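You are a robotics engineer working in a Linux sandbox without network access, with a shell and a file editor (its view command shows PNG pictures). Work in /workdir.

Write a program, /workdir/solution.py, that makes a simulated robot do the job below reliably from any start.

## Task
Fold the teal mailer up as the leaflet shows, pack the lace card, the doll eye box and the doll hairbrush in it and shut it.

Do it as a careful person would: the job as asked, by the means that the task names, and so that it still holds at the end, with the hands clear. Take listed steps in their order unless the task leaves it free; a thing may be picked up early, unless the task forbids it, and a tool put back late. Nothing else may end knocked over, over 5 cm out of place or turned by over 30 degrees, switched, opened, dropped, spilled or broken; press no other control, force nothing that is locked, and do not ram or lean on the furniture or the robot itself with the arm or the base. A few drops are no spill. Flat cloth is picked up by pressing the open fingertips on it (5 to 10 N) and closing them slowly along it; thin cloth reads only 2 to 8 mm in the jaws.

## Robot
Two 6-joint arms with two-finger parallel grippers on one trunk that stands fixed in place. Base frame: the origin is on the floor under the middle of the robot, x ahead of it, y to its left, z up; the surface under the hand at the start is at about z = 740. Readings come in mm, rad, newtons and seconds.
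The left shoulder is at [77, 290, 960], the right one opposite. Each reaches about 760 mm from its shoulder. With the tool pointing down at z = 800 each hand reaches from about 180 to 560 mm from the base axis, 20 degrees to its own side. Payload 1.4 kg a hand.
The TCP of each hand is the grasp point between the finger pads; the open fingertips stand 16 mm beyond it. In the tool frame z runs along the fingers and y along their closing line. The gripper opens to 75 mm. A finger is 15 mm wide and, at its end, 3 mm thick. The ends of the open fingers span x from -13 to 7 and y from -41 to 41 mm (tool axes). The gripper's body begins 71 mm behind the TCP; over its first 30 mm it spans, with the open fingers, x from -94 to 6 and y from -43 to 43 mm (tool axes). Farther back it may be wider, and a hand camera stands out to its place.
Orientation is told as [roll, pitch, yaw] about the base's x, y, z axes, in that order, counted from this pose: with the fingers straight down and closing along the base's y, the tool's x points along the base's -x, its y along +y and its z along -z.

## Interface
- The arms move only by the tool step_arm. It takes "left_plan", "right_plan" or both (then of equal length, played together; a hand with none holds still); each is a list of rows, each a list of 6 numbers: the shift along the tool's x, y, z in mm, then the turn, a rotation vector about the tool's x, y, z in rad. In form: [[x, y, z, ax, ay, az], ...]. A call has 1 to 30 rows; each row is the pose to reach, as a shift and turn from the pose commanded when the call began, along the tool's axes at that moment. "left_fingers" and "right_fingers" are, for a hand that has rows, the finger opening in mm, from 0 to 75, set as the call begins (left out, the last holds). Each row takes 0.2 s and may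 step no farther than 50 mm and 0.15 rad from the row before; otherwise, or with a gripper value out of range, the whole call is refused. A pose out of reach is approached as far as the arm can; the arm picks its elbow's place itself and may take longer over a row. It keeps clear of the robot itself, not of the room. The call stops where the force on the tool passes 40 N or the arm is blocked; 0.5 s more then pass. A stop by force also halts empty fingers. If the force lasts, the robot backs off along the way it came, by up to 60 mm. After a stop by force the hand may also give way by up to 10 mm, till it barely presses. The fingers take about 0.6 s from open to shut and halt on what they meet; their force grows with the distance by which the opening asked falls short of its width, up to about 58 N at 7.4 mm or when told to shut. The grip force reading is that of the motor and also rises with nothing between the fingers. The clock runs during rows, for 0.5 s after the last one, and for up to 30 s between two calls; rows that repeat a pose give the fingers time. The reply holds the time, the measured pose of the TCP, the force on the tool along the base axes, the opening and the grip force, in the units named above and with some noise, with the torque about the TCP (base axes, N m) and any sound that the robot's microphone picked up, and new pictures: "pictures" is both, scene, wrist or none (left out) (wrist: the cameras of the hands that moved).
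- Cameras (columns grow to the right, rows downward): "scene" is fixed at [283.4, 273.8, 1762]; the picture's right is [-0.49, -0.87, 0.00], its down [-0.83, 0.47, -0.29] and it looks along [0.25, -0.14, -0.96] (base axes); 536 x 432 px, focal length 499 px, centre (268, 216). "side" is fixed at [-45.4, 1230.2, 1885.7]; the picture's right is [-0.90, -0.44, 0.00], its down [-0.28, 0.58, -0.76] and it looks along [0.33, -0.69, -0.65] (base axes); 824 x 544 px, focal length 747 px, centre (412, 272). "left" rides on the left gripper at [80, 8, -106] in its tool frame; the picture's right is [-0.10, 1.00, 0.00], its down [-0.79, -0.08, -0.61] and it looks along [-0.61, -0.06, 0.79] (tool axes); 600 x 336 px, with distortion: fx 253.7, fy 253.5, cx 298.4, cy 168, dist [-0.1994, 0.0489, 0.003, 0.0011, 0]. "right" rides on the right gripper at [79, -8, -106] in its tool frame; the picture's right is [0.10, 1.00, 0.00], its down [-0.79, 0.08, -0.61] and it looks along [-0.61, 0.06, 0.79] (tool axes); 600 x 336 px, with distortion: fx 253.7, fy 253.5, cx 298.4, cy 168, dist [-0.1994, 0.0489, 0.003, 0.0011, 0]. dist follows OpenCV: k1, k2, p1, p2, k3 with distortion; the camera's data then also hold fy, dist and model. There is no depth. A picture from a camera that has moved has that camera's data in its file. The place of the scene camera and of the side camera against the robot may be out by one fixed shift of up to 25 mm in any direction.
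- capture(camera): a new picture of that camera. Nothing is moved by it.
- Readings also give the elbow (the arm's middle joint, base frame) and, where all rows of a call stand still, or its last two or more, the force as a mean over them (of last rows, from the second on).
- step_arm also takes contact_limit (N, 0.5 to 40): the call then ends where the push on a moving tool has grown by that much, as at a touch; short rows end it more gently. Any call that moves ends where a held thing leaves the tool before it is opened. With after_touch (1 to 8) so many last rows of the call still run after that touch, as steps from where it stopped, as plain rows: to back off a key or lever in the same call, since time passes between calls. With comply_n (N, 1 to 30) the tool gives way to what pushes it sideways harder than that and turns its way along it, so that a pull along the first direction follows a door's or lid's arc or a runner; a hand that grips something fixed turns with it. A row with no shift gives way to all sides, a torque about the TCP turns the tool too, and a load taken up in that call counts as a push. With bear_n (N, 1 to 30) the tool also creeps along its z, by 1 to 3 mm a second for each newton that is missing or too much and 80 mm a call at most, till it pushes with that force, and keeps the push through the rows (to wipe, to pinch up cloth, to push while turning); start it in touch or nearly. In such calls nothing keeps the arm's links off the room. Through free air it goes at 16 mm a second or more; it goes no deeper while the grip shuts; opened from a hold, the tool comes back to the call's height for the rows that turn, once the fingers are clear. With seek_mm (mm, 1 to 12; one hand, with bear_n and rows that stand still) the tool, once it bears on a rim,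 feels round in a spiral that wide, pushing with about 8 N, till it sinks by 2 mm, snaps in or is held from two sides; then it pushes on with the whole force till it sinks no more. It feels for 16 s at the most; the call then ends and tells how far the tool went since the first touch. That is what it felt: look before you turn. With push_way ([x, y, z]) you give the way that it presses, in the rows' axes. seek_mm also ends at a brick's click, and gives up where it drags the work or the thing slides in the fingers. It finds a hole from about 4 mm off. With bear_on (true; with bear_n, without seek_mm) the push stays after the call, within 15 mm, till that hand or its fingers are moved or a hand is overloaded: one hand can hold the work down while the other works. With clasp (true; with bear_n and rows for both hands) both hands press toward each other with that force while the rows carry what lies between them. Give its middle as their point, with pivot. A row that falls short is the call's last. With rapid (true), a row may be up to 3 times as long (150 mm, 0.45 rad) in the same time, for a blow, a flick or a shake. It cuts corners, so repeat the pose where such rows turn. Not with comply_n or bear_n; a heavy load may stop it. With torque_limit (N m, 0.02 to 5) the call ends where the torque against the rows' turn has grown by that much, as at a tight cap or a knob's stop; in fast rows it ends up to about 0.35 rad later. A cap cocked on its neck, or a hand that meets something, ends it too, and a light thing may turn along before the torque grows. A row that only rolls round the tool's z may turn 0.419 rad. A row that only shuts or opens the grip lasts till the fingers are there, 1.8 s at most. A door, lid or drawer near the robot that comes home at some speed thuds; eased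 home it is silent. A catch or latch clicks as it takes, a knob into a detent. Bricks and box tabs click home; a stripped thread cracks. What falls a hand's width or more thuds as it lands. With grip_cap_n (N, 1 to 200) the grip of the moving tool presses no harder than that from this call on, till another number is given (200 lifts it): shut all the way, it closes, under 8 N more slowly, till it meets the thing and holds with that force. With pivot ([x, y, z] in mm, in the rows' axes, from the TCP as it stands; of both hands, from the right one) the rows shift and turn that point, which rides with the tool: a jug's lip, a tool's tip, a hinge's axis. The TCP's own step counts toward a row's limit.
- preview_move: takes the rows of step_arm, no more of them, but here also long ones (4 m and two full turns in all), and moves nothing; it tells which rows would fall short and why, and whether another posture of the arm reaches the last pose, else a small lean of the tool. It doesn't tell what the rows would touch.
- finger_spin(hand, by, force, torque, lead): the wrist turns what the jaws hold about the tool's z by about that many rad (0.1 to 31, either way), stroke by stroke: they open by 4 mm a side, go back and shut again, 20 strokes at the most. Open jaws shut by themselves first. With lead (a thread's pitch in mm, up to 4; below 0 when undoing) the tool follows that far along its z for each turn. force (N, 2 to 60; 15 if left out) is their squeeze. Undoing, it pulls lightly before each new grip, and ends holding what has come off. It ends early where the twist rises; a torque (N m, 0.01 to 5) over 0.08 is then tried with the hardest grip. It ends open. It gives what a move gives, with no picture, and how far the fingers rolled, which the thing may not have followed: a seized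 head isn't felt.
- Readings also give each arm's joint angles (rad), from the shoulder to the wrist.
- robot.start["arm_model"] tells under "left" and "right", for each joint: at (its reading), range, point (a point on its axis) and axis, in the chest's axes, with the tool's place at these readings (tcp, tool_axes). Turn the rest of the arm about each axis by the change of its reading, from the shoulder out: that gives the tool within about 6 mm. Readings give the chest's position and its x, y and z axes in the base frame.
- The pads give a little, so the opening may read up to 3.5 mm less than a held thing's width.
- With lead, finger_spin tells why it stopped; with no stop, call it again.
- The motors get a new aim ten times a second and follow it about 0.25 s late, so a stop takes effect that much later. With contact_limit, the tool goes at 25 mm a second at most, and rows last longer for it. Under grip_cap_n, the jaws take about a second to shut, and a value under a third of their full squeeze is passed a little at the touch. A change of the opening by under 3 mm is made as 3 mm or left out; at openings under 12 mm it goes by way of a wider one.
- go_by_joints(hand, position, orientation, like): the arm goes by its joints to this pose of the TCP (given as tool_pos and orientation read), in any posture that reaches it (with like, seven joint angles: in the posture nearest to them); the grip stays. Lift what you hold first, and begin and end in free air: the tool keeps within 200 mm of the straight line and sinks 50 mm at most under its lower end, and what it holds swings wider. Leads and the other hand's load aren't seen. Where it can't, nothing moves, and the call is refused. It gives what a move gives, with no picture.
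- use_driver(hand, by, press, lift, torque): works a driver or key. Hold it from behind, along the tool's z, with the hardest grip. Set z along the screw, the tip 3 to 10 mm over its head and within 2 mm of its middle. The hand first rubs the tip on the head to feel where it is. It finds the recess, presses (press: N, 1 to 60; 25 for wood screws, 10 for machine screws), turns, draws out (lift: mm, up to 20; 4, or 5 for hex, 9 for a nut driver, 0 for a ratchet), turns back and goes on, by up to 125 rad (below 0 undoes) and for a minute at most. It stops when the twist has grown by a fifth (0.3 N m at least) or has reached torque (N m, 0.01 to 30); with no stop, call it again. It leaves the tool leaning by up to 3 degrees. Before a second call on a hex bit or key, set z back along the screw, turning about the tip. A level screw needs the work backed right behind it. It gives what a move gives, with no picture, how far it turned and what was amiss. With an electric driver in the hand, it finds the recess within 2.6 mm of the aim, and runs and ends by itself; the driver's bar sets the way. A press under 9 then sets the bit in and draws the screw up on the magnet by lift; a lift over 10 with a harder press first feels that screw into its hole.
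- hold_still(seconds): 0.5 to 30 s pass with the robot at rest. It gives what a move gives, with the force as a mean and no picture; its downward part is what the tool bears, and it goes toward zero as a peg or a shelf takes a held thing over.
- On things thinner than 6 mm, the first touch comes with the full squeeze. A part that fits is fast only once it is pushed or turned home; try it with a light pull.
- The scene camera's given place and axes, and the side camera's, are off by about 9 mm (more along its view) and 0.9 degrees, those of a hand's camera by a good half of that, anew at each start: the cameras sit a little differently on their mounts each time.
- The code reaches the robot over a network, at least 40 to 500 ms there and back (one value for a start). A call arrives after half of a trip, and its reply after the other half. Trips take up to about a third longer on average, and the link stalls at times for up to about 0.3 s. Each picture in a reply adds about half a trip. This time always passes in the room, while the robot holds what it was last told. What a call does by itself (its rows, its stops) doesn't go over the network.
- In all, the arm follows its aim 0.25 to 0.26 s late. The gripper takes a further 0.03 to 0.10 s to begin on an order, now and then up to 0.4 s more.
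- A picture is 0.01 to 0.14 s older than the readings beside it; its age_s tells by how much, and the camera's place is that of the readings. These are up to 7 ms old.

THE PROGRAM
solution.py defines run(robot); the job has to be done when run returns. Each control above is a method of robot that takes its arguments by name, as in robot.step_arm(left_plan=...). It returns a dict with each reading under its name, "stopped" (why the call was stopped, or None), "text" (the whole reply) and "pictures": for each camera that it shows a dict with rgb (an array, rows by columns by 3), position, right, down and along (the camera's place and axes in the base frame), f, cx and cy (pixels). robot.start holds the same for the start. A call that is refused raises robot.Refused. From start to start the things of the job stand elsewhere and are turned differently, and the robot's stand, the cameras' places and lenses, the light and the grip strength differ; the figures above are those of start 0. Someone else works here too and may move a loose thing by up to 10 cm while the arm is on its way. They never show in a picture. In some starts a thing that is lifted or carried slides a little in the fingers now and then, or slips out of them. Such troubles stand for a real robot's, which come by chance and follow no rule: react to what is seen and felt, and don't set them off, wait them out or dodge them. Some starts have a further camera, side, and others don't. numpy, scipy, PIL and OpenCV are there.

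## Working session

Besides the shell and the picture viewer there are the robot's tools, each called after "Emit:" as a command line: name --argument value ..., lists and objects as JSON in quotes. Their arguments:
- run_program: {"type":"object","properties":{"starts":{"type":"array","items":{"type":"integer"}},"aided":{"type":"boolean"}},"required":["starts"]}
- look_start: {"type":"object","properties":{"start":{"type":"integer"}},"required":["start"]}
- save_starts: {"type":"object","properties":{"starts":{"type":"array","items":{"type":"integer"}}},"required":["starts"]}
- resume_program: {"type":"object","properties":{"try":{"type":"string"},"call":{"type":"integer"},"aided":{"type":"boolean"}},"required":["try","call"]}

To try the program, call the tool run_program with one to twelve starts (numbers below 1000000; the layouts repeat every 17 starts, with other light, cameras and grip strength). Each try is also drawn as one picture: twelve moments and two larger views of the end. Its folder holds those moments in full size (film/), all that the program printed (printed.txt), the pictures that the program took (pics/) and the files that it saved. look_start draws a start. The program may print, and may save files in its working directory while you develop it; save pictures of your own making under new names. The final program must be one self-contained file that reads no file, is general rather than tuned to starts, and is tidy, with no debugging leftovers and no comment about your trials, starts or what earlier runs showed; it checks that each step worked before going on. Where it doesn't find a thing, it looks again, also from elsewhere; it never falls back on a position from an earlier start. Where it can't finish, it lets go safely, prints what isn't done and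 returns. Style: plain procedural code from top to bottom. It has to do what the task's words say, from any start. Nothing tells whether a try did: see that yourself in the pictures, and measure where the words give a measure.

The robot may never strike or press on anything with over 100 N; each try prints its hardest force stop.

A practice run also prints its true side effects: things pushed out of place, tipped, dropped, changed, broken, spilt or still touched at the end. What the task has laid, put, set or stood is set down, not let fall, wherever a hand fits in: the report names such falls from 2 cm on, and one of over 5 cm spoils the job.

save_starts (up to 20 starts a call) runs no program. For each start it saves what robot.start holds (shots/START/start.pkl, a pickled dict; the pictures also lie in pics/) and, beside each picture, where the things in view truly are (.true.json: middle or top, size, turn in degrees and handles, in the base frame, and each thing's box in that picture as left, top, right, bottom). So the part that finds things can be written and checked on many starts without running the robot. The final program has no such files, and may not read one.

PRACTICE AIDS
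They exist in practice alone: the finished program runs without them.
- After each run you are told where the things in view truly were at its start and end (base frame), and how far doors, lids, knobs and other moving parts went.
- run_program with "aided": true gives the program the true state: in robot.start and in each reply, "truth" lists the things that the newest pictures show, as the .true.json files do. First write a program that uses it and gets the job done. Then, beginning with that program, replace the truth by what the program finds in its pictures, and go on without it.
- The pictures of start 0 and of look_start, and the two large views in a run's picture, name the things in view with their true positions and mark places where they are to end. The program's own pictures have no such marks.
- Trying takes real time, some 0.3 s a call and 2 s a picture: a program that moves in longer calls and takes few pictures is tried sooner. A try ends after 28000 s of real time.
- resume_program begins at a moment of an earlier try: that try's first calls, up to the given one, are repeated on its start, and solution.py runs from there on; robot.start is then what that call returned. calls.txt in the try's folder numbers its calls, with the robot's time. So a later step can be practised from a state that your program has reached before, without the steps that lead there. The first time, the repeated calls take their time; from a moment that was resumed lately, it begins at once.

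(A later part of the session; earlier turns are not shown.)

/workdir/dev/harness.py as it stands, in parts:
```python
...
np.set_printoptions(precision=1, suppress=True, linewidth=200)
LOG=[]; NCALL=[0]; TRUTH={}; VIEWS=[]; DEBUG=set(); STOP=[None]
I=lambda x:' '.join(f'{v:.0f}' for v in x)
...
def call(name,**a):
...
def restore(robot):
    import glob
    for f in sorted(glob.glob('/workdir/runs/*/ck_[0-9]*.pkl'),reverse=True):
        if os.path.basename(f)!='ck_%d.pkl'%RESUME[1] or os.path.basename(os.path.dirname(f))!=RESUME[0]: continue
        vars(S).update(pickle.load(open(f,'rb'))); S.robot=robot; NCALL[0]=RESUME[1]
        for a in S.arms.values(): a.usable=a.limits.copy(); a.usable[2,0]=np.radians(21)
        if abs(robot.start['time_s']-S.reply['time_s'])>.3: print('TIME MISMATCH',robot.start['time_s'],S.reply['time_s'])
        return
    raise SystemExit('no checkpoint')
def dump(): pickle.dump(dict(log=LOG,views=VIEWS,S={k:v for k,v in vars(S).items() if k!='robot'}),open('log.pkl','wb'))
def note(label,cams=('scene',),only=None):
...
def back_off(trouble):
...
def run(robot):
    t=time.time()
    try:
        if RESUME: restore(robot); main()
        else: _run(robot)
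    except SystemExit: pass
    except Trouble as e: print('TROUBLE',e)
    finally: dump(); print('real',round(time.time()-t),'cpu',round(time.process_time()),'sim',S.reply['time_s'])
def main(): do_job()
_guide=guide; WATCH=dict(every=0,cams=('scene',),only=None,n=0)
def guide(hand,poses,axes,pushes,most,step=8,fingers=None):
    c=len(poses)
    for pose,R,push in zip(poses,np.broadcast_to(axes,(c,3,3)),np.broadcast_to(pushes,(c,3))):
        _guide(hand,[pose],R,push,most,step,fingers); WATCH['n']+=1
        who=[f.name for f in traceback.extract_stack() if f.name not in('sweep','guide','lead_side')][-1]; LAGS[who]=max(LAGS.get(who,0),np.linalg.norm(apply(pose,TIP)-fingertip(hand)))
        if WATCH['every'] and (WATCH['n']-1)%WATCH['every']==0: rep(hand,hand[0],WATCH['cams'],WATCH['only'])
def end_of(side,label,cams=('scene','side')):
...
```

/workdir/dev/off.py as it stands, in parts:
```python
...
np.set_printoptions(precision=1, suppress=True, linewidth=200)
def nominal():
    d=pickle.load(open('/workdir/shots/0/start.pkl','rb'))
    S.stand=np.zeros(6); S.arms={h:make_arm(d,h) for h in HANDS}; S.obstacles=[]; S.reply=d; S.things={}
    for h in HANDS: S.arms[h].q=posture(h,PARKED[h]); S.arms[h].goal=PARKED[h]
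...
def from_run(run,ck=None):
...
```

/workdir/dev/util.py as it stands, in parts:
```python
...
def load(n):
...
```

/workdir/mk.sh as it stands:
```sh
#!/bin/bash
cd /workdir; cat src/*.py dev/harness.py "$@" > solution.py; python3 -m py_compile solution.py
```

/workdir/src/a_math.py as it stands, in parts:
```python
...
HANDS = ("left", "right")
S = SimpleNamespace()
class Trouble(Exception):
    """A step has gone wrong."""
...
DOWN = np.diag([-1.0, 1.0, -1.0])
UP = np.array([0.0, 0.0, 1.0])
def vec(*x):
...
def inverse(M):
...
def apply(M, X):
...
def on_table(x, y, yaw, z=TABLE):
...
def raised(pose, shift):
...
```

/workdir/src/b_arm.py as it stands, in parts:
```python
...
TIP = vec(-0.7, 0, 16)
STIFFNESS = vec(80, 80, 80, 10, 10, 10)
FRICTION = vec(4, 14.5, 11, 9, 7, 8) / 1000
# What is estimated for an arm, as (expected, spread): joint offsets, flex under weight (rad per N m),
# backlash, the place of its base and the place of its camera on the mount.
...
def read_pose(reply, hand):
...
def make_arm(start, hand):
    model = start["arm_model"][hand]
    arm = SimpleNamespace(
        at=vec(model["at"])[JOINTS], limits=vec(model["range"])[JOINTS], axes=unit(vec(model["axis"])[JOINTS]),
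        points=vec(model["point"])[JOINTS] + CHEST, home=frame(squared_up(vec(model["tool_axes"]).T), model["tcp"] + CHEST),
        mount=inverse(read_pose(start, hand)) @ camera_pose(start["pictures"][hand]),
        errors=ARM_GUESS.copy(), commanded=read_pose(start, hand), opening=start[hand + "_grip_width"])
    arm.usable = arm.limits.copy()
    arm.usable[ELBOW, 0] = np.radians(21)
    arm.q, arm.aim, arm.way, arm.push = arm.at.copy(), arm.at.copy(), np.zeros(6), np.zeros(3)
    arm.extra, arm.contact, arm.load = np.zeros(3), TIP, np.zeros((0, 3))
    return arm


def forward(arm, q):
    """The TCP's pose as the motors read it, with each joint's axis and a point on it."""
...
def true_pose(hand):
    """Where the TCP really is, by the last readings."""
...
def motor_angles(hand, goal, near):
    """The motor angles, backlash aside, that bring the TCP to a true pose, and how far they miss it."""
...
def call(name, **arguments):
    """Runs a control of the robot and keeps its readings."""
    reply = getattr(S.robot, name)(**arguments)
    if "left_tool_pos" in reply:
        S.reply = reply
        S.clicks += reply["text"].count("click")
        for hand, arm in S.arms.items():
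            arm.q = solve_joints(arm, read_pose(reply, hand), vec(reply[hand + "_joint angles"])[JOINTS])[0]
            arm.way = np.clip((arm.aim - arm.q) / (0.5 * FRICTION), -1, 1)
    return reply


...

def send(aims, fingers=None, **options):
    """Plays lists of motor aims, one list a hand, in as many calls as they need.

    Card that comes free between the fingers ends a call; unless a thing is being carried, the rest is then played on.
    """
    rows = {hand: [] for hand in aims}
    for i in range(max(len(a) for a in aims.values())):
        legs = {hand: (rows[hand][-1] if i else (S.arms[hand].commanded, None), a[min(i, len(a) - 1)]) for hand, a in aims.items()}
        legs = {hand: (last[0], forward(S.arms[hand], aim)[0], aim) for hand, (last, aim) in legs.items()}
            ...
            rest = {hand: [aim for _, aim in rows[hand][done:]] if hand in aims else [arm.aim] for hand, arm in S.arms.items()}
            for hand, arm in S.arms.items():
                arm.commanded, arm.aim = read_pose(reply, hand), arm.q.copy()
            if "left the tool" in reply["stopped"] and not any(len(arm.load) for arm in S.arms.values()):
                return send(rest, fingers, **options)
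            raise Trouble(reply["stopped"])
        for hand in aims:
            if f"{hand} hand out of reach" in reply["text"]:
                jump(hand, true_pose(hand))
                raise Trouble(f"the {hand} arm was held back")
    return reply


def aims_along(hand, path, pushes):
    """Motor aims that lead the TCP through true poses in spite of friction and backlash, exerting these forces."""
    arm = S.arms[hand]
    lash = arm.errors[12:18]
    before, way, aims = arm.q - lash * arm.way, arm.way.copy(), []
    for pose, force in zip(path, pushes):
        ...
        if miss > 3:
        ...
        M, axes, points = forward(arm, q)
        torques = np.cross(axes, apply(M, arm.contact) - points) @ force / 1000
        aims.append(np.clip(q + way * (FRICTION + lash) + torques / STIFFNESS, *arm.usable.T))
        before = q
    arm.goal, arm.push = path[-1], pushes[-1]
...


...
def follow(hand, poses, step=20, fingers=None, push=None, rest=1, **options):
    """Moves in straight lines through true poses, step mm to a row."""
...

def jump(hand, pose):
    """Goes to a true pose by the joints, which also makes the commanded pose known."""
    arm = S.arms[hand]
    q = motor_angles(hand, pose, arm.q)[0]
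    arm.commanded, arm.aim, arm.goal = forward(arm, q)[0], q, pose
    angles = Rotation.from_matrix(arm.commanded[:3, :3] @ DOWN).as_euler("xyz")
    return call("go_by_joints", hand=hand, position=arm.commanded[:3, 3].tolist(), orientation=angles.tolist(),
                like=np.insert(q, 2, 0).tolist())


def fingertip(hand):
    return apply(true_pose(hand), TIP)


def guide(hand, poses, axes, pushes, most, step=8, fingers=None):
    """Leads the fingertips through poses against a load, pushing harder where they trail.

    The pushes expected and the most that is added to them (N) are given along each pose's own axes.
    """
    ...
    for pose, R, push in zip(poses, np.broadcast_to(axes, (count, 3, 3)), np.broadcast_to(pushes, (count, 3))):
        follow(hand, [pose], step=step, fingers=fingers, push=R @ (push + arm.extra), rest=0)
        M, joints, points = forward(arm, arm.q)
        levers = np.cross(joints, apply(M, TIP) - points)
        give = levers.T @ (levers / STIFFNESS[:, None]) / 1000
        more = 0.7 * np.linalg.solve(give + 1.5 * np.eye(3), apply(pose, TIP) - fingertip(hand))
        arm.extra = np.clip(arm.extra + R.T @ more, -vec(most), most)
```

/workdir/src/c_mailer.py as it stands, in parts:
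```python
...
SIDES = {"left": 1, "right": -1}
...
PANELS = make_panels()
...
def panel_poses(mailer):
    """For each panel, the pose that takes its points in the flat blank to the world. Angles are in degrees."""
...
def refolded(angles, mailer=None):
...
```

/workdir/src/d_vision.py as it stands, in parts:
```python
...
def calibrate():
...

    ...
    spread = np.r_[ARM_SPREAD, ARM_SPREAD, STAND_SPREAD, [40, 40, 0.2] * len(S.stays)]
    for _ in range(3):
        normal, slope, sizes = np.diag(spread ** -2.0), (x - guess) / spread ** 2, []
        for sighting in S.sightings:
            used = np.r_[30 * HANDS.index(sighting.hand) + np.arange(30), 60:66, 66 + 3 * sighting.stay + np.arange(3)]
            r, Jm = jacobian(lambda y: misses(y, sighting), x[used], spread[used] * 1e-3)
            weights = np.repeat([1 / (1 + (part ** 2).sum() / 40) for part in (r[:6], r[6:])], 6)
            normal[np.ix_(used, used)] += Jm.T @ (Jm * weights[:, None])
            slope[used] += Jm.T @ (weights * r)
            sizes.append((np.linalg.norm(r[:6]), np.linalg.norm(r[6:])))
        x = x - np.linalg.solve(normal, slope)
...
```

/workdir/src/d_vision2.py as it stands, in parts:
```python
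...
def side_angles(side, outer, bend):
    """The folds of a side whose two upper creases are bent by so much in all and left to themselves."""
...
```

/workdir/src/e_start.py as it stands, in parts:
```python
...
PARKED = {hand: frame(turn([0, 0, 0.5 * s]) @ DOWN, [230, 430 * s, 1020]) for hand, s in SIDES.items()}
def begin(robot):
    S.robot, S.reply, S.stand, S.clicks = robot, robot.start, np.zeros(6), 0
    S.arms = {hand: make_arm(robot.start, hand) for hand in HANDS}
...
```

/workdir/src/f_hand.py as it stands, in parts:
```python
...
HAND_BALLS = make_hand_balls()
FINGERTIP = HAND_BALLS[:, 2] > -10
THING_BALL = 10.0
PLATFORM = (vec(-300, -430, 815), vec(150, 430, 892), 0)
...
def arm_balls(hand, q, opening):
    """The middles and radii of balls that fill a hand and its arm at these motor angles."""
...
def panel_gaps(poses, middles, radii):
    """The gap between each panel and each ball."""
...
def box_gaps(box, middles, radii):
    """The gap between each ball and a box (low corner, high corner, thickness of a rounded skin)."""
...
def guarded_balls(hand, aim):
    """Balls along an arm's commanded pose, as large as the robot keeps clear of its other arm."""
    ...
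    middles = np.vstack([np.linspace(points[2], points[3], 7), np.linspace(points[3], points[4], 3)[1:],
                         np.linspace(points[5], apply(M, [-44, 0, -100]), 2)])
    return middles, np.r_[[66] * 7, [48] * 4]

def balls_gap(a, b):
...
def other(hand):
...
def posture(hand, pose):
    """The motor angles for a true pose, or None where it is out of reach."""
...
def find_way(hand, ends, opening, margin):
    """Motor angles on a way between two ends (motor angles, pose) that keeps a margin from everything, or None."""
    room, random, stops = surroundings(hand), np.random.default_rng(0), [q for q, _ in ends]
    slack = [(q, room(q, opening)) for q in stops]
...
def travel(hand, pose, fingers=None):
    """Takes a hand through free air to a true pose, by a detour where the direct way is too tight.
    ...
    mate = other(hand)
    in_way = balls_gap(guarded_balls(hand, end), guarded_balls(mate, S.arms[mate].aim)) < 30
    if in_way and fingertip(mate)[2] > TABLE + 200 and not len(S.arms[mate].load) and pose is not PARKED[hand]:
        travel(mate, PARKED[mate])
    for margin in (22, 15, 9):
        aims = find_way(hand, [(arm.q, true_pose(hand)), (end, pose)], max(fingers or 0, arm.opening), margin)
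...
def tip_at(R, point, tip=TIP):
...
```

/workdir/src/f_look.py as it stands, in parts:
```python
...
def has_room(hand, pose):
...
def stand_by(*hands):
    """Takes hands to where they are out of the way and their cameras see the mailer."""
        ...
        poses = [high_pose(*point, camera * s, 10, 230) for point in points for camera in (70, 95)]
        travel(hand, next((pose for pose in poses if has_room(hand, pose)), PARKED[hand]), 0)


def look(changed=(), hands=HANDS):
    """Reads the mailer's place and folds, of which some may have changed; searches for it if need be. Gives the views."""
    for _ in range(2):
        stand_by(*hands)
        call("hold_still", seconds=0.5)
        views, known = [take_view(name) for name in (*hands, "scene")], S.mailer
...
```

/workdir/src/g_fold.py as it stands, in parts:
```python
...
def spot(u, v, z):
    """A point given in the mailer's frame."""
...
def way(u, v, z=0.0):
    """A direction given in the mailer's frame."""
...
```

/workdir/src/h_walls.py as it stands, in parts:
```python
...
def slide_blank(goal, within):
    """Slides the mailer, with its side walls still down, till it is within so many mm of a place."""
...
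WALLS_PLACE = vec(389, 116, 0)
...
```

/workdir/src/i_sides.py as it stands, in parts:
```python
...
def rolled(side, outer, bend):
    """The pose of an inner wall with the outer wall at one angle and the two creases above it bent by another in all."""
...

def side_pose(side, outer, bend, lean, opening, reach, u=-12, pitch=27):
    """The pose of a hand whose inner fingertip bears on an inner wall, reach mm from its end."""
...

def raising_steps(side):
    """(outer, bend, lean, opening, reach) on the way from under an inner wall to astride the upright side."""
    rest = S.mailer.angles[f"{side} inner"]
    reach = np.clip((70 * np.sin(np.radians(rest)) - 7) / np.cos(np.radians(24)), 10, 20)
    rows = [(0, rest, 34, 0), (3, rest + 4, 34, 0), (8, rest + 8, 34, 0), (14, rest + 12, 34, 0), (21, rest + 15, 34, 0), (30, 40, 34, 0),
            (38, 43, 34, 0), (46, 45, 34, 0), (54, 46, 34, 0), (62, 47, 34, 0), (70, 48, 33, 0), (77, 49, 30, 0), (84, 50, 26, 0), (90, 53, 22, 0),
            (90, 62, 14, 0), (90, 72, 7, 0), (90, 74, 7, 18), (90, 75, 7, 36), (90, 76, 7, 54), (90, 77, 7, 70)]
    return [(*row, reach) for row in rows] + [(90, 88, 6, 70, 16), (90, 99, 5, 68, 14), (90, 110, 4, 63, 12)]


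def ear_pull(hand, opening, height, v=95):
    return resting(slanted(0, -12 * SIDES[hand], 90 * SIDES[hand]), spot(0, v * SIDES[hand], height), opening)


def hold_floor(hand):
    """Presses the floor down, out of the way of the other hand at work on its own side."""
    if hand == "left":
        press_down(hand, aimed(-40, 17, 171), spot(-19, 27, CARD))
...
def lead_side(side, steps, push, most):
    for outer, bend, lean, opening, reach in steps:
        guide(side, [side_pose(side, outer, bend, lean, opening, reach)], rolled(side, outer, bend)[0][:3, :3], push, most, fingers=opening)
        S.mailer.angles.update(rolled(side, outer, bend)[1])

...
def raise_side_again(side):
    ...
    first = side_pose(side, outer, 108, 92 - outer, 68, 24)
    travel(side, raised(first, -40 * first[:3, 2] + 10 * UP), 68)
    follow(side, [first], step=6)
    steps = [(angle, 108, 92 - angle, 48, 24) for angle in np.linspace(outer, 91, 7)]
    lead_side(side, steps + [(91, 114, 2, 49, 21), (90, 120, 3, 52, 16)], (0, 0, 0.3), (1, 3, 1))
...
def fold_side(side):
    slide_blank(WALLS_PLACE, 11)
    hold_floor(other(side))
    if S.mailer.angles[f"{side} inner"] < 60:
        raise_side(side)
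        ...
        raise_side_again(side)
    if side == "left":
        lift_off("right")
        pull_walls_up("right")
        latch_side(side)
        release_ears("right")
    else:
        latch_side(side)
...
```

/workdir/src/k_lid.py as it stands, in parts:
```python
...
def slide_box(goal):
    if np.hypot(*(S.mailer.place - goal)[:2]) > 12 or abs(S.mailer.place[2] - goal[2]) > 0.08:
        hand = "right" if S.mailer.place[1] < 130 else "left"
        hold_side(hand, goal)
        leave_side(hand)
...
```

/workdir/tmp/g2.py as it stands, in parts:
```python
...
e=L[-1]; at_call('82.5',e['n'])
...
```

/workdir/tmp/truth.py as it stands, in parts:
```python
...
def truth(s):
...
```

```bash
cd /workdir && grep -l preview dev/*.py tmp/*.py runs/*/calls.txt 2>/dev/null | head; grep -h "out of reach" runs/*/printed.txt | cut -c1-200 | head -5;  grep -h "REACH" runs/*/printed.txt | cut -c1-200 | head -40
cat >> tmp/g2.py <<'E'
P={h:forward(S.arms[h],e['q'][h]) for h in HANDS}
pts={h:np.vstack([P[h][2][2:],apply(P[h][0],[[-44,0,-100],[-44,0,-70],[0,0,-70],[0,0,0],[80,0,-106]])]) for h in HANDS}
print(cdist(pts['left'],pts['right']).round()); print(pts)
E
python3 tmp/g2.py | tail -28
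```

```text
  REACH 212 right  an: row 20 (row 20: the arm would meet the other arm; short by 37.0 mm and 0.087 rad)
  REACH 223 left h n: row 17 (row 17: the arm would meet the other arm; short by 18.0 mm and 0.0 rad)
  REACH 454 left h n: row 1 (row 1: the arm would meet the robot's body; short by 3.0 mm and 0.0 rad)
  REACH 452 left h n: row 1 (row 1: the arm would meet the robot's body; short by 8.0 mm and 0.017 rad)
  REACH 504 right  an: row 2 (row 2: the arm would meet the other arm; short by 5.0 mm and 0.017 rad)
  REACH 475 left h n: row 2 (row 2: the arm would meet the robot's body; short by 9.0 mm and 0.035 rad)
  REACH 554 left h n: row 4 (row 4: the arm would meet the robot's body; short by 4.0 mm and 0.017 rad)
  REACH 43 right  an: row 25 (row 25: the arm would meet the robot's body; short by 27.0 mm and 0.087 rad)
  REACH 226 right  an: row 12 (row 12: the arm would meet the robot's body; short by 8.0 mm and 0.017 rad)
  REACH 495 left h n: row 14 (row 14: joint 4, 6 at its end (1 is at the shoulder); short by 7.0 mm and 0.07 rad)
  REACH 510 left h n: row 14 (row 14: joint 4, 6 at its end (1 is at the shoulder); short by 6.0 mm and 0.07 rad)
  REACH 525 left h n: row 14 (row 14: joint 4, 6 at its end (1 is at the shoulder); short by 4.0 mm and 0.035 rad)
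  REACH 540 left h n: row 14 (row 14: joint 4, 6 at its end (1 is at the shoulder); short by 7.0 mm and 0.07 rad)
  REACH 835 right  an: row 27 (row 27: the arm would meet the other arm; short by 12.0 mm and 0.0 rad)
  REACH 857 right  an: row 3 (row 3: the arm would meet the robot's body; short by 10.0 mm and 0.052 rad)
  REACH 945 right  an: row 20 (row 20: the arm can't take that pose from this posture; short by 10.0 mm and 0.035 rad)
  REACH 1242 left h n: row 5 (row 5: joint 4 at its end (1 is at the shoulder); short by 15.0 mm and 0.07 rad)
  REACH 198 right  an: row 7 (row 7: the arm would meet the other arm; short by 11.0 mm and 0.035 rad)
 [305. 264. 223. 182. 141. 101.  62.  52.  32.  77.  89.]]
54.84990880731225 55 91 91 [-80.  10. -62.  10.   1.] [  88.    0. -113.   22.    0.]
[[440. 328. 343. 378. 399. 421. 451. 502. 490.]
 [434. 236. 233. 285. 305. 326. 350. 401. 383.]
 [439. 208. 178. 228. 242. 259. 285. 329. 326.]
 [422. 185. 148. 196. 211. 229. 259. 303. 308.]
 [419. 176. 128. 173. 185. 201. 233. 275. 287.]
 [419. 172. 113. 152. 161. 175. 209. 248. 269.]
 [463. 216. 153. 187. 191. 200. 237. 266. 303.]
 [471. 225. 148. 162. 156. 155. 197. 213. 275.]
 [543. 299. 239. 274. 275. 280. 318. 338. 386.]]
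{'left': array([[  88.5,  295.5, 1223.9],
       [ 337.5,  256.2, 1231.7],
       [ 374.9,  250.4, 1156.7],
       [ 334. ,  250.1, 1123. ],
       [ 332.4,  244.6, 1092.6],
       [ 330.9,  239.1, 1063.1],
       [ 344.2,  280.2, 1054.8],
       [ 340.6,  267.5,  986.1],
       [ 370.4,  361.5, 1075.1]]), 'right': array([[ 162.2, -133.3, 1157.1],
       [ 289.1,   73.9, 1089.1],
       [ 323.5,  129.8, 1036.9],
       [ 317.6,  107. ,  989.4],
       [ 329. ,  114.2,  961.5],
       [ 340. ,  121.1,  934.5],
       [ 353.7,   79.6,  929.4],
       [ 379.5,   95.7,  866.4],
       [ 365.2,   -4.2,  952.7]])}
```

```bash
cd /workdir && cat > tmp/g3.py <<'E'
exec(open('/workdir/dev/off.py').read())
D=load('82.0')
for v in D['views']:
    if 470<v.n<612: print(v.n,v.name,{k:round(t['now']) for k,t in v.truth.items() if 'now' in t and ('ear' in k or k in('front','back') or 'right' in k)})
E
python3 tmp/g3.py; ls runs/082_start0/film; python3 dev/lg.py 82.0 left 490 523 82.0:476 | cut -c1-70
```

```text
473 left {'right front ear': 88, 'left front ear': 88, 'right outer': 0, 'right top': 0, 'left back ear': 87, 'right back ear': 84, 'right inner': 17, 'right wing': 0}
474 right {'right front ear': 88, 'left front ear': 88, 'right outer': 0, 'right top': 0, 'left back ear': 87, 'right back ear': 84, 'right inner': 17, 'right wing': 0}
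475 scene {'right front ear': 88, 'left front ear': 88, 'right outer': 0, 'right top': 0, 'left back ear': 87, 'right back ear': 84, 'right inner': 17, 'right wing': 0}
478 right {'front': 75, 'right front ear': 88, 'left front ear': 88, 'right outer': 0, 'right top': 0, 'back': 69, 'left back ear': 87, 'right back ear': 84, 'right wing': 0}
553 left {'right front ear': 88, 'left front ear': 90, 'left back ear': 90, 'right back ear': 84, 'right wing': 0}
554 right {'right front ear': 88, 'left front ear': 90, 'left back ear': 90, 'right back ear': 84, 'right wing': 0}
555 scene {'right front ear': 88, 'left front ear': 90, 'left back ear': 90, 'right back ear': 84, 'right wing': 0}
558 left {'front': 90, 'right front ear': 88, 'left front ear': 90, 'back': 88, 'left back ear': 90, 'right back ear': 84}
607 left {'right front ear': 99, 'left front ear': 90, 'right top': 12, 'right inner': 92, 'right wing': 0}
608 right {'right front ear': 99, 'left front ear': 90, 'right top': 12, 'right inner': 92, 'right wing': 0}
609 scene {'right front ear': 99, 'left front ear': 90, 'right top': 12, 'right inner': 92, 'right wing': 0}
00_0s.png
01_46s.png
02_120s.png
03_182s.png
04_271s.png
05_471s.png
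06_554s.png
07_730s.png
08_847s.png
09_1004s.png
10_1217s.png
11_1232s.png
490 tip -11 140 118 | err 1 0 1 | rot 0 | F 5 4 -1 | w 0.0  
491 tip -13 122 122 | err -1 -1 1 | rot 0 | F 3 4 0 | w 0.0  
492 tip -13 105 124 | err -1 0 1 | rot 0 | F 5 3 0 | w 0.0  
493 tip -13 88 124 | err -1 -1 1 | rot 0 | F 2 2 0 | w 0.0  
494 tip -13 73 120 | err -1 -1 0 | rot 0 | F 4 0 2 | w 0.0  
495 tip -12 60 116 | err 0 0 1 | rot 0 | F 3 2 2 | w 0.0  
496 tip -12 55 108 | err 0 0 -1 | rot 0 | F -4 2 1 | w 0.0  
497 tip -12 50 101 | err 0 -1 -1 | rot 0 | F -5 3 2 | w 0.0  
498 tip -11 57 101 | err 1 -2 2 | rot 0 | F 1 -2 2 | w 18.0  
499 tip -9 66 99 | err 2 -2 2 | rot 0 | F 2 -1 1 | w 36.0  
500 tip -9 75 97 | err 2 -1 2 | rot 0 | F 5 -2 0 | w 54.0  
501 tip -9 84 94 | err 1 0 1 | rot 0 | F 0 -1 4 | w 70.2  
502 tip -10 83 82 | err 0 5 -3 | rot 1 | F 0 1 3 | w 70.2  
503 tip -10 78 73 | err 1 3 -2 | rot 0 | F 1 0 3 | w 67.0  
504 tip -10 76 62 | err 1 4 -1 | rot 1 | F 1 0 3 | w 63.0  
505 tip -11 76 62 | err 0 4 -1 | rot 1 | F 2 1 3 | w 63.0  
506 tip -11 76 61 | err 0 3 -2 | rot 1 | F 1 -1 3 | w 63.0  
507 tip -11 76 60 | err 0 3 -3 | rot 0 | F 2 0 2 | w 63.0  
508 tip -11 76 60 | err 0 3 -3 | rot 0 | F 1 0 2 | w 63.0  
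509 tip -11 76 60 | err 0 3 -3 | rot 0 | F 0 1 3 | w 63.4  
510 tip -11 76 60 | err 0 3 -3 | rot 0 | F 0 1 3 | w 63.4  
511 tip -11 76 60 | err 0 3 -3 | rot 0 | F 0 1 3 | w 63.4  
512 tip -11 76 60 | err 0 3 -3 | rot 0 | F 0 2 3 | w 63.0  
513 tip -11 75 60 | err 0 3 -3 | rot 0 | F 0 0 2 | w 63.4  
514 tip -11 75 60 | err 0 3 -3 | rot 0 | F 0 1 2 | w 63.4  
515 tip -11 75 60 | err 0 3 -3 | rot 0 | F 1 0 3 | w 63.4  
516 tip -11 76 60 | err 0 3 -3 | rot 0 | F 1 0 2 | w 63.4  
517 tip -11 76 60 | err 0 3 -3 | rot 0 | F 0 2 3 | w 63.0  
518 tip -11 76 60 | err 0 3 -3 | rot 0 | F 1 1 3 | w 63.4  
519 tip -11 76 60 | err 0 3 -3 | rot 0 | F 0 1 3 | w 63.4  
520 tip -9 74 49 | err -5 0 -3 | rot 1 | F 0 0 4 | w 55.1  
521 tip -1 77 42 | err -5 2 -3 | rot 1 | F -1 0 2 | w 51.1  
522 tip 8 79 34 | err -4 1 -3 | rot 0 | F 0 0 3 | w 43.6  
523 tip 9 78 25 | err -5 -1 -5 | rot 1 | F -2 1 2 | w 43.6  
```

```bash
cd /workdir && cat > tmp/p1.py <<'E'
import sys; sys.path.insert(0,'dev'); from ed import *
sub('b_arm','''    reply = getattr(S.robot, name)(**arguments)
''','''    try:
        reply = getattr(S.robot, name)(**arguments)
    except S.robot.Refused as refusal:
        raise Trouble(f"{name} was refused: {refusal}") from None
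''')
sub('b_arm','''    arm.extra, arm.contact, arm.load = np.zeros(3), TIP, np.zeros((0, 3))
''','''    arm.extra, arm.contact, arm.load, arm.lost = np.zeros(3), TIP, np.zeros((0, 3)), True
''')
sub('b_arm','''            for hand, arm in S.arms.items():
                arm.commanded, arm.aim = read_pose(reply, hand), arm.q.copy()
''','''            lose_command(*HANDS)
''')
sub('b_arm','''                jump(hand, true_pose(hand))
                raise Trouble(f"the {hand} arm was held back")
''','''                lose_command(hand)
                S.caution += 8
                raise Trouble(f"the {hand} arm was held back")
''')
sub('b_arm','''def send(aims,''','''def lose_command(*hands):
    """Notes that the robot has changed the commanded poses; they are near the measured ones."""
    for hand in hands:
        arm = S.arms[hand]
        arm.commanded, arm.aim, arm.lost = read_pose(S.reply, hand), arm.q.copy(), True


def send(aims,''')
cut('b_arm','def jump(','def fingertip(','''def jump(hand, pose):
    """Goes to a true pose by the joints, which also makes the commanded pose known."""
    arm = S.arms[hand]
    arm.aim = motor_angles(hand, pose, arm.q)[0]
    target = forward(arm, arm.aim)[0]
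    angles = Rotation.from_matrix(target[:3, :3] @ DOWN).as_euler("xyz")
    call("go_by_joints", hand=hand, position=target[:3, 3].tolist(), orientation=angles.tolist(), like=np.insert(arm.aim, 2, 0).tolist())
    arm.commanded, arm.goal, arm.lost = target, pose, False


''')
sub('b_arm','''        follow(hand, [pose], step=step, fingers=fingers, push=R @ (push + arm.extra), rest=0)
''','''        follow(hand, [pose], step=step, fingers=fingers, push=R @ (push + arm.extra), rest=0)
        lag = apply(pose, TIP) - fingertip(hand)
        if np.linalg.norm(lag) > slack:
            raise Trouble(f"the {hand} fingers are held up")
''')
sub('b_arm','''apply(pose, TIP) - fingertip(hand))
        arm.extra''','''lag)
        arm.extra''')
sub('b_arm','''def guide(hand, poses, axes, pushes, most, step=8, fingers=None):
    """Leads the fingertips through poses against a load, pushing harder where they trail.
''','''def guide(hand, poses, axes, pushes, most, step=8, fingers=None, slack=24):
    """Leads the fingertips through poses against a load, pushing harder where they trail, by slack mm at most.
''')
sub('e_start','''S.robot, S.reply, S.stand, S.clicks = robot, robot.start, np.zeros(6), 0''','''S.robot, S.reply, S.stand, S.clicks, S.caution = robot, robot.start, np.zeros(6), 0, 0''')
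sub('f_hand','''                         np.linspace(points[5], apply(M, [-44, 0, -100]), 2)])
    return middles, np.r_[[66] * 7, [48] * 4]''','''                         np.linspace(points[5], apply(M, [-44, 0, -70]), 3)])
    return middles, np.r_[[66] * 7, [48] * 5]''')
sub('f_hand','''    in_way = balls_gap(guarded_balls(hand, end), guarded_balls(mate, S.arms[mate].aim)) < 30
''','''    guard = guarded_balls(mate, S.arms[mate].aim)
    in_way = min(balls_gap(guarded_balls(hand, q), guard) for q in np.linspace(arm.q, end, 6)[1:]) < 35 + S.caution
''')
sub('f_hand','for margin in (22, 15, 9):','for margin in sorted({22 + S.caution, 22, 15, 9}, reverse=True):')
sub('f_hand','np.random.default_rng(0), [q for q, _ in ends]','np.random.default_rng(S.caution), [q for q, _ in ends]')
sub('f_hand','FINGERTIP = HAND_BALLS[:, 2] > -10\n','')
sub('f_look','''        travel(hand, next((pose for pose in poses if has_room(hand, pose)), PARKED[hand]), 0)
''','''        travel(hand, next((pose for pose in poses if has_room(hand, pose)), PARKED[hand]), 0)
        if S.arms[hand].lost:
            jump(hand, S.arms[hand].goal)
''')
sub('f_look','''    for _ in range(2):
        stand_by(*hands)
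        call(''','''    for _ in range(3):
        try:
            stand_by(*hands)
        except Trouble as trouble:
            if hands != HANDS:
                raise
            back_off(trouble)
            continue
        call(''')
E
python3 tmp/p1.py && python3 - <<'E'
import re
s=open('/workdir/dev/harness.py').read()
s=s.replace("        for a in S.arms.values(): a.usable=a.limits.copy(); a.usable[2,0]=np.radians(21)\n","        for a in S.arms.values(): a.lost=getattr(a,'lost',True)\n        S.caution=getattr(S,'caution',0)\n")
s=s.replace("def guide(hand,poses,axes,pushes,most,step=8,fingers=None):","def guide(hand,poses,axes,pushes,most,step=8,fingers=None,slack=24):")
s=s.replace("        _guide(hand,[pose],R,push,most,step,fingers); WATCH['n']+=1\n        who=[f.name for f in traceback.extract_stack() if f.name not in('sweep','guide','lead_side')][-1]; LAGS[who]=max(LAGS.get(who,0),np.linalg.norm(apply(pose,TIP)-fingertip(hand)))\n",
"        try: _guide(hand,[pose],R,push,most,step,fingers,slack); WATCH['n']+=1\n        finally: who=[f.name for f in traceback.extract_stack() if f.name not in('sweep','guide','lead_side')][-1]; LAGS[who]=max(LAGS.get(who,0),np.linalg.norm(apply(pose,TIP)-fingertip(hand)))\n")
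open('/workdir/dev/harness.py','w').write(s)
s=open('/workdir/dev/off.py').read()
s=s.replace("def nominal():","FINGERTIP = HAND_BALLS[:, 2] > -10; S.caution=0\ndef nominal():")
open('/workdir/dev/off.py','w').write(s)
E
cat > dev/x.py <<'E'
RESUME=('082_start0',556)
def main():
    side='right'
    hold_floor('left')
    steps = raising_steps(side)
    first = side_pose(side, *steps[0])
    start = tip_at(first[:3, :3], spot(-12, (187 + 70.2 * np.cos(np.radians(steps[0][1]))) * SIDES[side], 5))
    travel(side, raised(start, 28 * UP), 0)
    follow(side, [start, first], step=6)
    lead_side(side, steps[1:12], (0, 0, 1.7), (1, 3, 3))
    WATCH.update(every=1,cams=('left','scene'),only=('right outer','right top','right inner','right front','right back','front','back'))
    lead_side(side, steps[12:], (0, 0, 1.7), (1, 3, 3))
    note('end',('left','right','side','scene'))
E
./mk.sh dev/x.py
```

```text
(no output)
```

Emit:
resume_program --try "082_start0" --call 556 --aided true

```text
start 0: the program ran to its end; ended at 1104 s after 54 calls; force stops 0; side effects: mailer is still touched; mailer right inner is still touched; mailer flap is still touched; picture: runs/083_start0/film.png
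truly, at the start (base frame, mm): teal mailer middle [423.0, 164.0, 741.0], turned -78.0 degrees; lace card middle [583.0, -103.0, 748.0], turned 105.0 degrees; teal mailer inside top [427.0, 165.0, 743.0], turned -78.0 degrees; doll eye box middle [426.0, -138.0, 748.0], turned 176.0 degrees; doll hairbrush middle [680.0, -109.0, 748.0], turned -172.0 degrees; teal mailer front wall middle [328.0, 143.0, 741.0], turned to 0.0 degrees (shut 90.0, open 0.0); teal mailer right front ear middle [356.0, 24.0, 741.0], turned to -0.0 degrees (shut 90.0, open 0.0); teal mailer left front ear middle [302.0, 263.0, 741.0], turned to -0.0 degrees (shut 90.0, open 0.0); teal mailer right outer wall middle [453.0, 33.0, 741.0], turned to -0.0 degrees (shut 90.0, open 0.0); pinned hair strip middle [385.0, -546.0, 756.0], turned 0.0 degrees; teal mailer right wall top middle [461.0, -6.0, 741.0], turned to 0.0 degrees (shut 90.0, open 0.0); teal mailer left outer wall middle [394.0, 296.0, 741.0], turned to 0.0 degrees (shut 90.0, open 0.0); pinned hair strip middle [441.0, -546.0, 756.0], turned 0.0 degrees; teal mailer back wall middle [519.0, 186.0, 741.0], turned to -0.0 degrees (shut 90.0, open 0.0); teal mailer right inner wall middle [470.0, -45.0, 741.0], turned to 0.0 degrees (shut 90.0, open 0.0); teal mailer left wall top middle [386.0, 335.0, 741.0], turned to 0.0 degrees (shut 90.0, open 0.0)
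truly, at the end (base frame, mm): teal mailer middle [393.0, 116.0, 741.0], turned -91.0 degrees; lace card middle [583.0, -103.0, 748.0], turned 105.0 degrees; doll eye box middle [488.0, -165.0, 748.0], turned -163.0 degrees; doll hairbrush middle [680.0, -109.0, 748.0], turned -172.0 degrees; teal mailer right inner wall middle [391.0, 49.0, 810.0], turned to 101.1 degrees (shut 90.0, open 0.0); teal mailer right wall top middle [390.0, 14.0, 818.0], turned to 9.6 degrees (shut 90.0, open 0.0); teal mailer front wall middle [331.0, 117.0, 778.0], turned to 89.8 degrees (shut 90.0, open 0.0); teal mailer right front ear middle [357.0, 21.0, 777.0], turned to 89.4 degrees (shut 90.0, open 0.0); teal mailer right outer wall middle [391.0, 15.0, 778.0], turned to 87.1 degrees (shut 90.0, open 0.0); teal mailer left front ear middle [361.0, 211.0, 777.0], turned to 89.5 degrees (shut 90.0, open 0.0); teal mailer left inner wall middle [395.0, 207.0, 779.0], turned to 90.6 degrees (shut 90.0, open 0.0); teal mailer right back ear middle [426.0, 20.0, 778.0], turned to 89.3 degrees (shut 90.0, open 0.0); teal mailer left outer wall middle [395.0, 214.0, 778.0], turned to 89.6 degrees (shut 90.0, open 0.0); teal mailer left wall top middle [395.0, 211.0, 815.0], turned to 88.8 degrees (shut 90.0, open 0.0); teal mailer back wall middle [456.0, 114.0, 778.0], turned to 87.8 degrees (shut 90.0, open 0.0); teal mailer right lid wing middle [459.0, 0.0, 874.0], turned to 0.0 degrees (shut 90.0, open 0.0)
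truly, parts that move: teal mailer front wall turns from 90 (shut) to 0 (open) degrees: 0 at the start, 0 to 144.2 on the way, 89.8 at the end; teal mailer right front ear turns from 90 (shut) to 0 (open) degrees: -0 at the start, -20.5 to 167.9 on the way, 89.4 at the end; teal mailer left front ear turns from 90 (shut) to 0 (open) degrees: -0 at the start, -15.4 to 162.5 on the way, 89.5 at the end; teal mailer right outer wall turns from 90 (shut) to 0 (open) degrees: -0 at the start, -0.1 to 90.3 on the way, 87.1 at the end; teal mailer right wall top turns from 90 (shut) to 0 (open) degrees: 0 at the start, -1.6 to 13.9 on the way, 9.6 at the end; teal mailer left outer wall turns from 90 (shut) to 0 (open) degrees: 0 at the start, -0.1 to 90.9 on the way, 89.6 at the end; teal mailer back wall turns from 90 (shut) to 0 (open) degrees: -0 at the start, -0.1 to 145.9 on the way, 87.8 at the end; teal mailer right inner wall turns from 90 (shut) to 0 (open) degrees: 0 at the start, 0 to 101.1 on the way, 101.1 at the end
  r push -0 -0 1|tip -10 -68 127|lag -2 -2 -2|w0 [576] 393 116 741 y-1 t0 back=88 front=90 LBear=90 LFear=90 RFear=89 Rinner=36 Rtop=9
  r push -0 -0 1|tip -10 -54 120|lag -2 -1 -1|w0 [579] 393 116 741 y-1 t0 back=88 front=90 LBear=90 LFear=90 RFear=90 Rinner=39 Rtop=11
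  r push -0 -0 0|tip -10 -49 115|lag -2 -0 -3|w0 [582] 393 116 741 y-1 t0 back=88 front=90 LBear=90 LFear=90 RFear=90 Rinner=44 Router=90 Rtop=13
  r push -0 0 0|tip -10 -45 107|lag -2 -0 -4|w0 [585] 393 116 741 y-1 t0 back=88 front=90 LBear=90 LFear=90 RFear=90 Rinner=52 Router=90 Rtop=14
  r push -0 0 -0|tip -11 -47 103|lag -0 -6 -2|w18 [588] 393 116 741 y-1 t0 back=88 front=90 LBear=90 LFear=90 RFear=90 Rinner=58 Router=90 Rtop=13
  r push -0 -0 -1|tip -12 -56 101|lag 1 -6 -2|w36 [591] 393 116 741 y-1 t0 back=88 front=90 LBear=90 LFear=90 RFear=90 Rinner=63 Router=88 Rtop=12
  r push -0 -1 -1|tip -12 -68 97|lag 1 -2 -1|w54 [594] 393 116 741 y-1 t0 front=90 LBear=90 LFear=90 RBear=89 RFear=89 Rinner=69 Router=85 Rtop=12
  r push -0 -1 -1|tip -11 -78 94|lag 1 0 1|w70 [597] 393 116 741 y-1 t0 front=90 LBear=90 LFear=90 RBear=89 RFear=89 Rinner=75 Router=83 Rtop=11
  r push 0 -1 -0|tip -12 -79 82|lag 1 2 2|w70 [600] 393 116 741 y-1 t0 front=90 LBear=90 LFear=90 RBear=89 RFear=89 Rinner=86 Router=81 Rtop=11
  r push 0 -1 0|tip -12 -77 73|lag 1 3 1|w67 [603] 393 116 741 y-1 t0 front=90 LBear=90 LFear=90 RBear=89 RFear=89 Rinner=95 Router=82 Rtop=11
  r push 0 -1 0|tip -11 -72 63|lag 0 0 -0|w63 [606] 393 116 741 y-1 t0 front=90 LBear=90 LFear=90 RBear=89 RFear=89 Rinner=101 Router=87 Rtop=10
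  end [610] 393 116 741 y-1 t0 back=88 front=90 LBear=90 LFear=90 Linner=91 Louter=90 Ltop=89 RBear=89 RFear=89 Rinner=101 Router=87 Rtop=10
real 45 cpu 2 sim 1101.2
```

```bash
cd /workdir && cat tmp/f4.py; python3 tmp/f4.py 2>&1 | tail -40 | cut -c1-200
```

```text
exec(open('/workdir/dev/off.py').read())
np.set_printoptions(precision=0)
for r in sys.argv[1:]:
    L=load(r); vars(S).update(L['S']); last=None; best=None
    for e in L['log']:
        for h in HANDS:
            d=(e['aim'][h]-e['q'][h]); A,B=forward(S.arms[h],e['aim'][h])[0],forward(S.arms[h],e['q'][h])[0]
            row=(np.abs(d).max(),r,e['n'],h[0],d*1e3,'%.0fmm %.2frad'%(np.linalg.norm((A-B)[:3,3]),np.linalg.norm(rotvec_of(A[:3,:3].T@B[:3,:3]))),e['r']['stopped'] and e['r']['stopped'][:50])
            if row[0]>.165:
                if best and e['n']-best[2]>12: print(*best[1:]); best=None
                if not best or row[0]>best[0]: best=row
    if best: print(*best[1:])
```

```bash
cd /workdir && python3 tmp/f4.py 82.0 82.2 82.5 2>&1 | cut -c1-200; ls -d runs/06[1-9]* runs/07* runs/08* | tr '\n' ' ' | head -c 600; python3 tmp/f4.py 61.14 63.14 66.14 67.14 74.14 81.14 2>&1 | cut -c1-200
```

```text
82.0 191 l [  -8.   49.   -6. -197.   -8.  -47.] 54mm 0.17rad None
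82.0 233 l [   9.   85.   34.   21. -166.   19.] 77mm 0.21rad None
82.0 293 l [ -3.  63.  34.   8. 212. -64.] 58mm 0.22rad None
82.0 354 l [ -3.  48. -32. -37. 188.  15.] 41mm 0.19rad None
82.0 589 r [ -42.  133.   50. -167.  -43.   26.] 67mm 0.07rad None
82.2 238 l [  -8.   52.   -7. -194.    1.  -55.] 54mm 0.17rad None
82.2 278 l [ 13.  85.  51. 188. -16.  -4.] 107mm 0.33rad stopped in row 9 (left hand): the arm was blocked 
82.2 298 l [   8.   93.   26.   22. -168.   14.] 79mm 0.21rad None
82.2 365 l [  -1. -122.  203. -114.    4.    4.] 10mm 0.03rad None
82.5 146 l [ -10.   62.  -18. -180.   -6.  -49.] 53mm 0.16rad None
82.5 184 l [  2. 104.  57. 171.   1.  -8.] 115mm 0.33rad None
82.5 198 r [ 151.  213.   29. -378.  196.  188.] 105mm 0.23rad None
runs/061_start14 runs/062_start14 runs/063_start14 runs/064_start14 runs/065_start14 runs/066_start14 runs/067_start14 runs/068_start14 runs/069_start14 runs/070_start14 runs/071_start14 runs/072_start14 runs/073_start14 runs/074_start14 runs/075_start14 runs/076_start14 runs/077_start14 runs/078_start14 runs/079_start14 runs/080_start14 runs/081_start14 runs/082_start0 runs/082_start2 runs/082_start5 runs/083_start0 61.14 386 l [  15.   41.   -7. -204.  -43.  -20.] 48mm 0.18rad None
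61.14 494 l [  -6.   55.  -16. -181.    8.  -52.] 52mm 0.16rad None
61.14 530 l [  3.  96.  46. 165.  -4.  -6.] 102mm 0.31rad None
61.14 591 l [ -2.  50.  20.  28. 209. -65.] 51mm 0.22rad None
63.14 209 l [  -5.   47.   -5. -197.   -3.  -45.] 53mm 0.17rad None
63.14 248 l [   9.   85.   28.   22. -168.   20.] 74mm 0.21rad None
63.14 307 l [ -5.  61.  32.  11. 203. -69.] 56mm 0.21rad None
63.14 394 l [  -8.   10.  -20. -188.   10.   19.] 48mm 0.19rad None
66.14 495 l [  437.   416.   723. -1520.   -27.   242.] 224mm 0.34rad None
66.14 510 l [  440.   423.   714. -1516.   -30.   242.] 223mm 0.34rad None
66.14 525 l [  467.   439.   697. -1518.    -7.   248.] 223mm 0.35rad None
66.14 540 l [  447.   416.   721. -1518.   -28.   247.] 224mm 0.34rad None
67.14 677 r [-16. 217.  98. 166. -86. -22.] 169mm 0.50rad stopped in row 2 (right hand): the arm was blocked
74.14 1242 l [  46. -377. 1298.  -89.  -66.    6.] 285mm 0.84rad None
```

```bash
cd /workdir && cat > tmp/p2.py <<'E'
import sys; sys.path.insert(0,'dev'); from ed import *
sub('b_arm','''        torques = np.cross(axes, apply(M, arm.contact) - points) @ force / 1000
        aims.append(np.clip(q + way * (FRICTION + lash) + torques / STIFFNESS, *arm.usable.T))
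''','''        levers = np.cross(axes, apply(M, arm.contact) - points)
        lead = levers @ force / 1000 / STIFFNESS
        lead *= MOST_LEAD / max(MOST_LEAD, np.linalg.norm(lead @ levers))
        aims.append(np.clip(q + way * (FRICTION + lash) + lead, *arm.usable.T))
''')
sub('b_arm','''# What is estimated for an arm''','''# With the command much farther ahead of the tool than this, the robot takes the arm for blocked.
MOST_LEAD = 92.0
# What is estimated for an arm''')
cut('i_sides','def raising_steps(','def ear_pull(','''def raising_steps(side):
    """(outer, bend, lean, opening, reach) on the way from behind an inner wall to astride the upright side.

    The fingers open while the hand still moves inward: a finger that drew back would pull the side down again.
    """
    start, rest = S.mailer.angles[f"{side} outer"], side_bend(side)
    reach = np.clip((73 * np.sin(np.radians(start)) + 70 * np.sin(np.radians(start + rest)) - 7) / np.cos(np.radians(24)), 10, 20)
    steps, opening = [(start, rest, 34, 0, reach)], 0
    for outer, bend, lean in ((3, 0, 34), (8, 0, 34), (14, 0, 34), (21, 0, 34), (30, 40, 34), (38, 43, 34), (46, 45, 34), (54, 46, 34),
                              (62, 47, 34), (70, 48, 33), (77, 49, 30), (84, 50, 26), (90, 53, 22), (90, 62, 14), (90, 71, 7), (90, 80, 7)):
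        if outer > start + 2:
            opening = min(opening + 10.5 * (outer > 35), 75)
            steps.append((outer, max(bend, rest + np.interp(outer - start, (0, 3, 8, 21), (0, 4, 8, 15))), lean, opening, reach))
    return steps + [(90, 89, 6, 75, min(reach, 17)), (90, 99, 5, 70, 14), (90, 110, 4, 63, 12)]


''')
sub('i_sides','def side_pose(','''def side_bend(side):
    return S.mailer.angles[f"{side} top"] + S.mailer.angles[f"{side} inner"]


def side_pose(''')
sub('i_sides','''push, most, fingers=opening)
        S.mailer''','''push, most, fingers=opening, slack=15)
        S.mailer''')
sub('i_sides','''    start = tip_at(first[:3, :3], spot(-12, (187 + 70.2 * np.cos(np.radians(steps[0][1]))) * SIDES[side], 5))
''','''    start = raised(first, way(0, (6.5 + 0.4 * steps[0][4]) * SIDES[side]))
''')
sub('i_sides','''    travel(side, raised(first, -40 * first[:3, 2] + 10 * UP), 68)
    follow(side, [first], step=6)
''','''    travel(side, raised(first, -np.interp(side_bend(side), (45, 110), (68, 40)) * first[:3, 2] + 10 * UP), 68)
    follow(side, [first], step=6)
''')
sub('i_sides','''    slide_blank(WALLS_PLACE, 11)
    hold_floor(other(side))
    if S.mailer.angles[f"{side} inner"] < 60:''','''    if side == "left":
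        slide_blank(WALLS_PLACE, 11)
    else:
        slide_box(WALLS_PLACE)
    hold_floor(other(side))
    if side_bend(side) < 44:''')
sub('k_lid','''        hand = "right" if S.mailer.place[1] < 130 else "left"
''','''        hand = "right" if S.mailer.place[1] < 130 and S.mailer.angles["right outer"] > 80 else "left"
''')
E
python3 tmp/p2.py; cat > tmp/g4.py <<'E'
exec(open('/workdir/dev/off.py').read())
from_run('82.0',556)
B=inverse(on_table(*S.mailer.place))
for side,o,b in (('right',0,16),('left',0,23),('right',28,21),('left',45,35)):
    S.mailer.angles.update(side_angles(side,o,b))
    print(side,o,b)
    for st in raising_steps(side):
        P=side_pose(side,*st); q=posture(side,P); ang={**rolled(side,*st[:2])[1]}
        m,r=arm_balls(side,q,st[3]); g=panel_gaps(vec(list(panel_poses(refolded(ang)).values())),m,r); n=len(HAND_BALLS)
        s=SIDES[side]; outerf=np.r_[(HAND_BALLS[:,4]*np.sign(P[:3,1]@way(0,s,-1))>=0),np.ones(len(r)-n,bool)]
        gg=g[:,outerf].min(1); i=gg.argmin()
        if (o,b) in((0,16),(45,35)): print('  ',vec(st).round(),apply(B@P,TIP).round(),'lim %d'%np.degrees(np.minimum(q-S.arms[side].limits[:,0],S.arms[side].limits[:,1]-q).min()),list(PANELS)[i],gg[i].round(),'plat %d'%box_gaps(PLATFORM,m[:-3],r[:-3]).min())
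E
python3 tmp/g4.py
```

```text
right 0 16
   [ 0. 16. 34.  0. 13.] [ -12. -243.    5.] lim 54 right inner 6.0 plat 122
   [ 3. 20. 34.  0. 13.] [ -12. -240.   17.] lim 54 right inner 6.0 plat 122
   [ 8. 24. 34.  0. 13.] [ -12. -234.   34.] lim 54 right inner 6.0 plat 122
   [14. 27. 34.  0. 13.] [ -12. -226.   52.] lim 54 right inner 6.0 plat 122
   [21. 31. 34.  0. 13.] [ -12. -214.   71.] lim 54 right inner 5.0 plat 122
   [30. 40. 34.  0. 13.] [ -12. -191.   94.] lim 56 right inner 4.0 plat 120
   [38. 43. 34. 10. 13.] [ -12. -178.  104.] lim 58 right inner 14.0 plat 118
   [46. 45. 34. 21. 13.] [ -11. -165.  111.] lim 60 right inner 21.0 plat 115
   [54. 46. 34. 32. 13.] [ -10. -152.  115.] lim 62 right inner 27.0 plat 111
   [62. 47. 34. 42. 13.] [  -9. -138.  116.] lim 62 right inner 29.0 plat 107
   [70. 48. 33. 52. 13.] [  -7. -124.  116.] lim 62 right inner 29.0 plat 103
   [77. 49. 30. 63. 13.] [  -6. -113.  114.] lim 63 right inner 30.0 plat 99
   [84. 50. 26. 74. 13.] [  -5. -102.  111.] lim 65 right wing 31.0 plat 94
   [90. 53. 22. 75. 13.] [ -6. -89. 107.] lim 67 right top 28.0 plat 88
   [90. 62. 14. 75. 13.] [ -8. -86. 104.] lim 62 right top 27.0 plat 84
   [90. 71.  7. 75. 13.] [-10. -82. 100.] lim 54 right top 25.0 plat 80
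   [90. 80.  7. 75. 13.] [-10. -79.  92.] lim 56 right top 19.0 plat 78
   [90. 89.  6. 75. 13.] [-10. -77.  84.] lim 56 right top 16.0 plat 77
   [90. 99.  5. 70. 14.] [-11. -75.  74.] lim 56 right outer 11.0 plat 76
   [ 90. 110.   4.  63.  12.] [-11. -72.  63.] lim 56 right outer 4.0 plat 76
left 0 23
right 28 21
left 45 35
   [45. 35. 34.  0. 20.] [-12. 168. 107.] lim 42 left inner 4.0 plat 106
   [54. 46. 34. 10. 20.] [-11. 145. 114.] lim 48 left inner 12.0 plat 103
   [62. 48. 34. 21. 20.] [-10. 131. 116.] lim 51 left inner 16.0 plat 100
   [70. 50. 33. 32. 20.] [ -9. 117. 115.] lim 52 left inner 18.0 plat 96
   [77. 50. 30. 42. 20.] [ -8. 107. 113.] lim 48 left inner 20.0 plat 92
   [84. 50. 26. 52. 20.] [ -7.  98. 110.] lim 45 left wing 19.0 plat 87
   [90. 53. 22. 63. 20.] [ -7.  89. 105.] lim 42 left wing 19.0 plat 83
   [90. 62. 14. 74. 20.] [ -8.  91. 101.] lim 42 left wing 24.0 plat 79
   [90. 71.  7. 75. 20.] [-10.  88.  98.] lim 43 left wing 27.0 plat 76
   [90. 80.  7. 75. 20.] [-10.  85.  91.] lim 42 left wing 21.0 plat 75
   [90. 89.  6. 75. 17.] [-10.  81.  84.] lim 42 left wing 17.0 plat 74
   [90. 99.  5. 70. 14.] [-11.  75.  74.] lim 42 left outer 11.0 plat 74
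   [ 90. 110.   4.  63.  12.] [-11.  72.  63.] lim 41 left outer 4.0 plat 73
```

```bash
cd /workdir && cat > tmp/p3.py <<'E'
import sys; sys.path.insert(0,'dev'); from ed import *
sub('i_sides','''            opening = min(opening + 10.5 * (outer > 35), 75)
''','''            opening, reach = min(opening + 10.5 * (outer > 35), 75), min(reach + 2, 20)
''')
sub('i_sides','(90, 89, 6, 75, min(reach, 17))','(90, 89, 6, 75, 17)')
s=open('dev/harness.py').read()
s=s.replace("LOG=[]; NCALL","""import builtins; QUIET=[True]; _out=open('out.txt','w')
def print(*a,**k):
    builtins.print(*a,**k,file=_out,flush=True)
    if not QUIET[0]: builtins.print(*a,**k)
LOG=[]; NCALL""")
s=s.replace("""    except Trouble as e: print('TROUBLE',e)
    finally: dump(); print(""","""    except Trouble as e: print('TROUBLE',e)
    except Exception: print(traceback.format_exc()); builtins.print('CRASH')
    finally: dump(); QUIET[0]=False; print(""")
open('dev/harness.py','w').write(s)
E
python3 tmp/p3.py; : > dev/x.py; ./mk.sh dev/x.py
```

```text
(no output)
```

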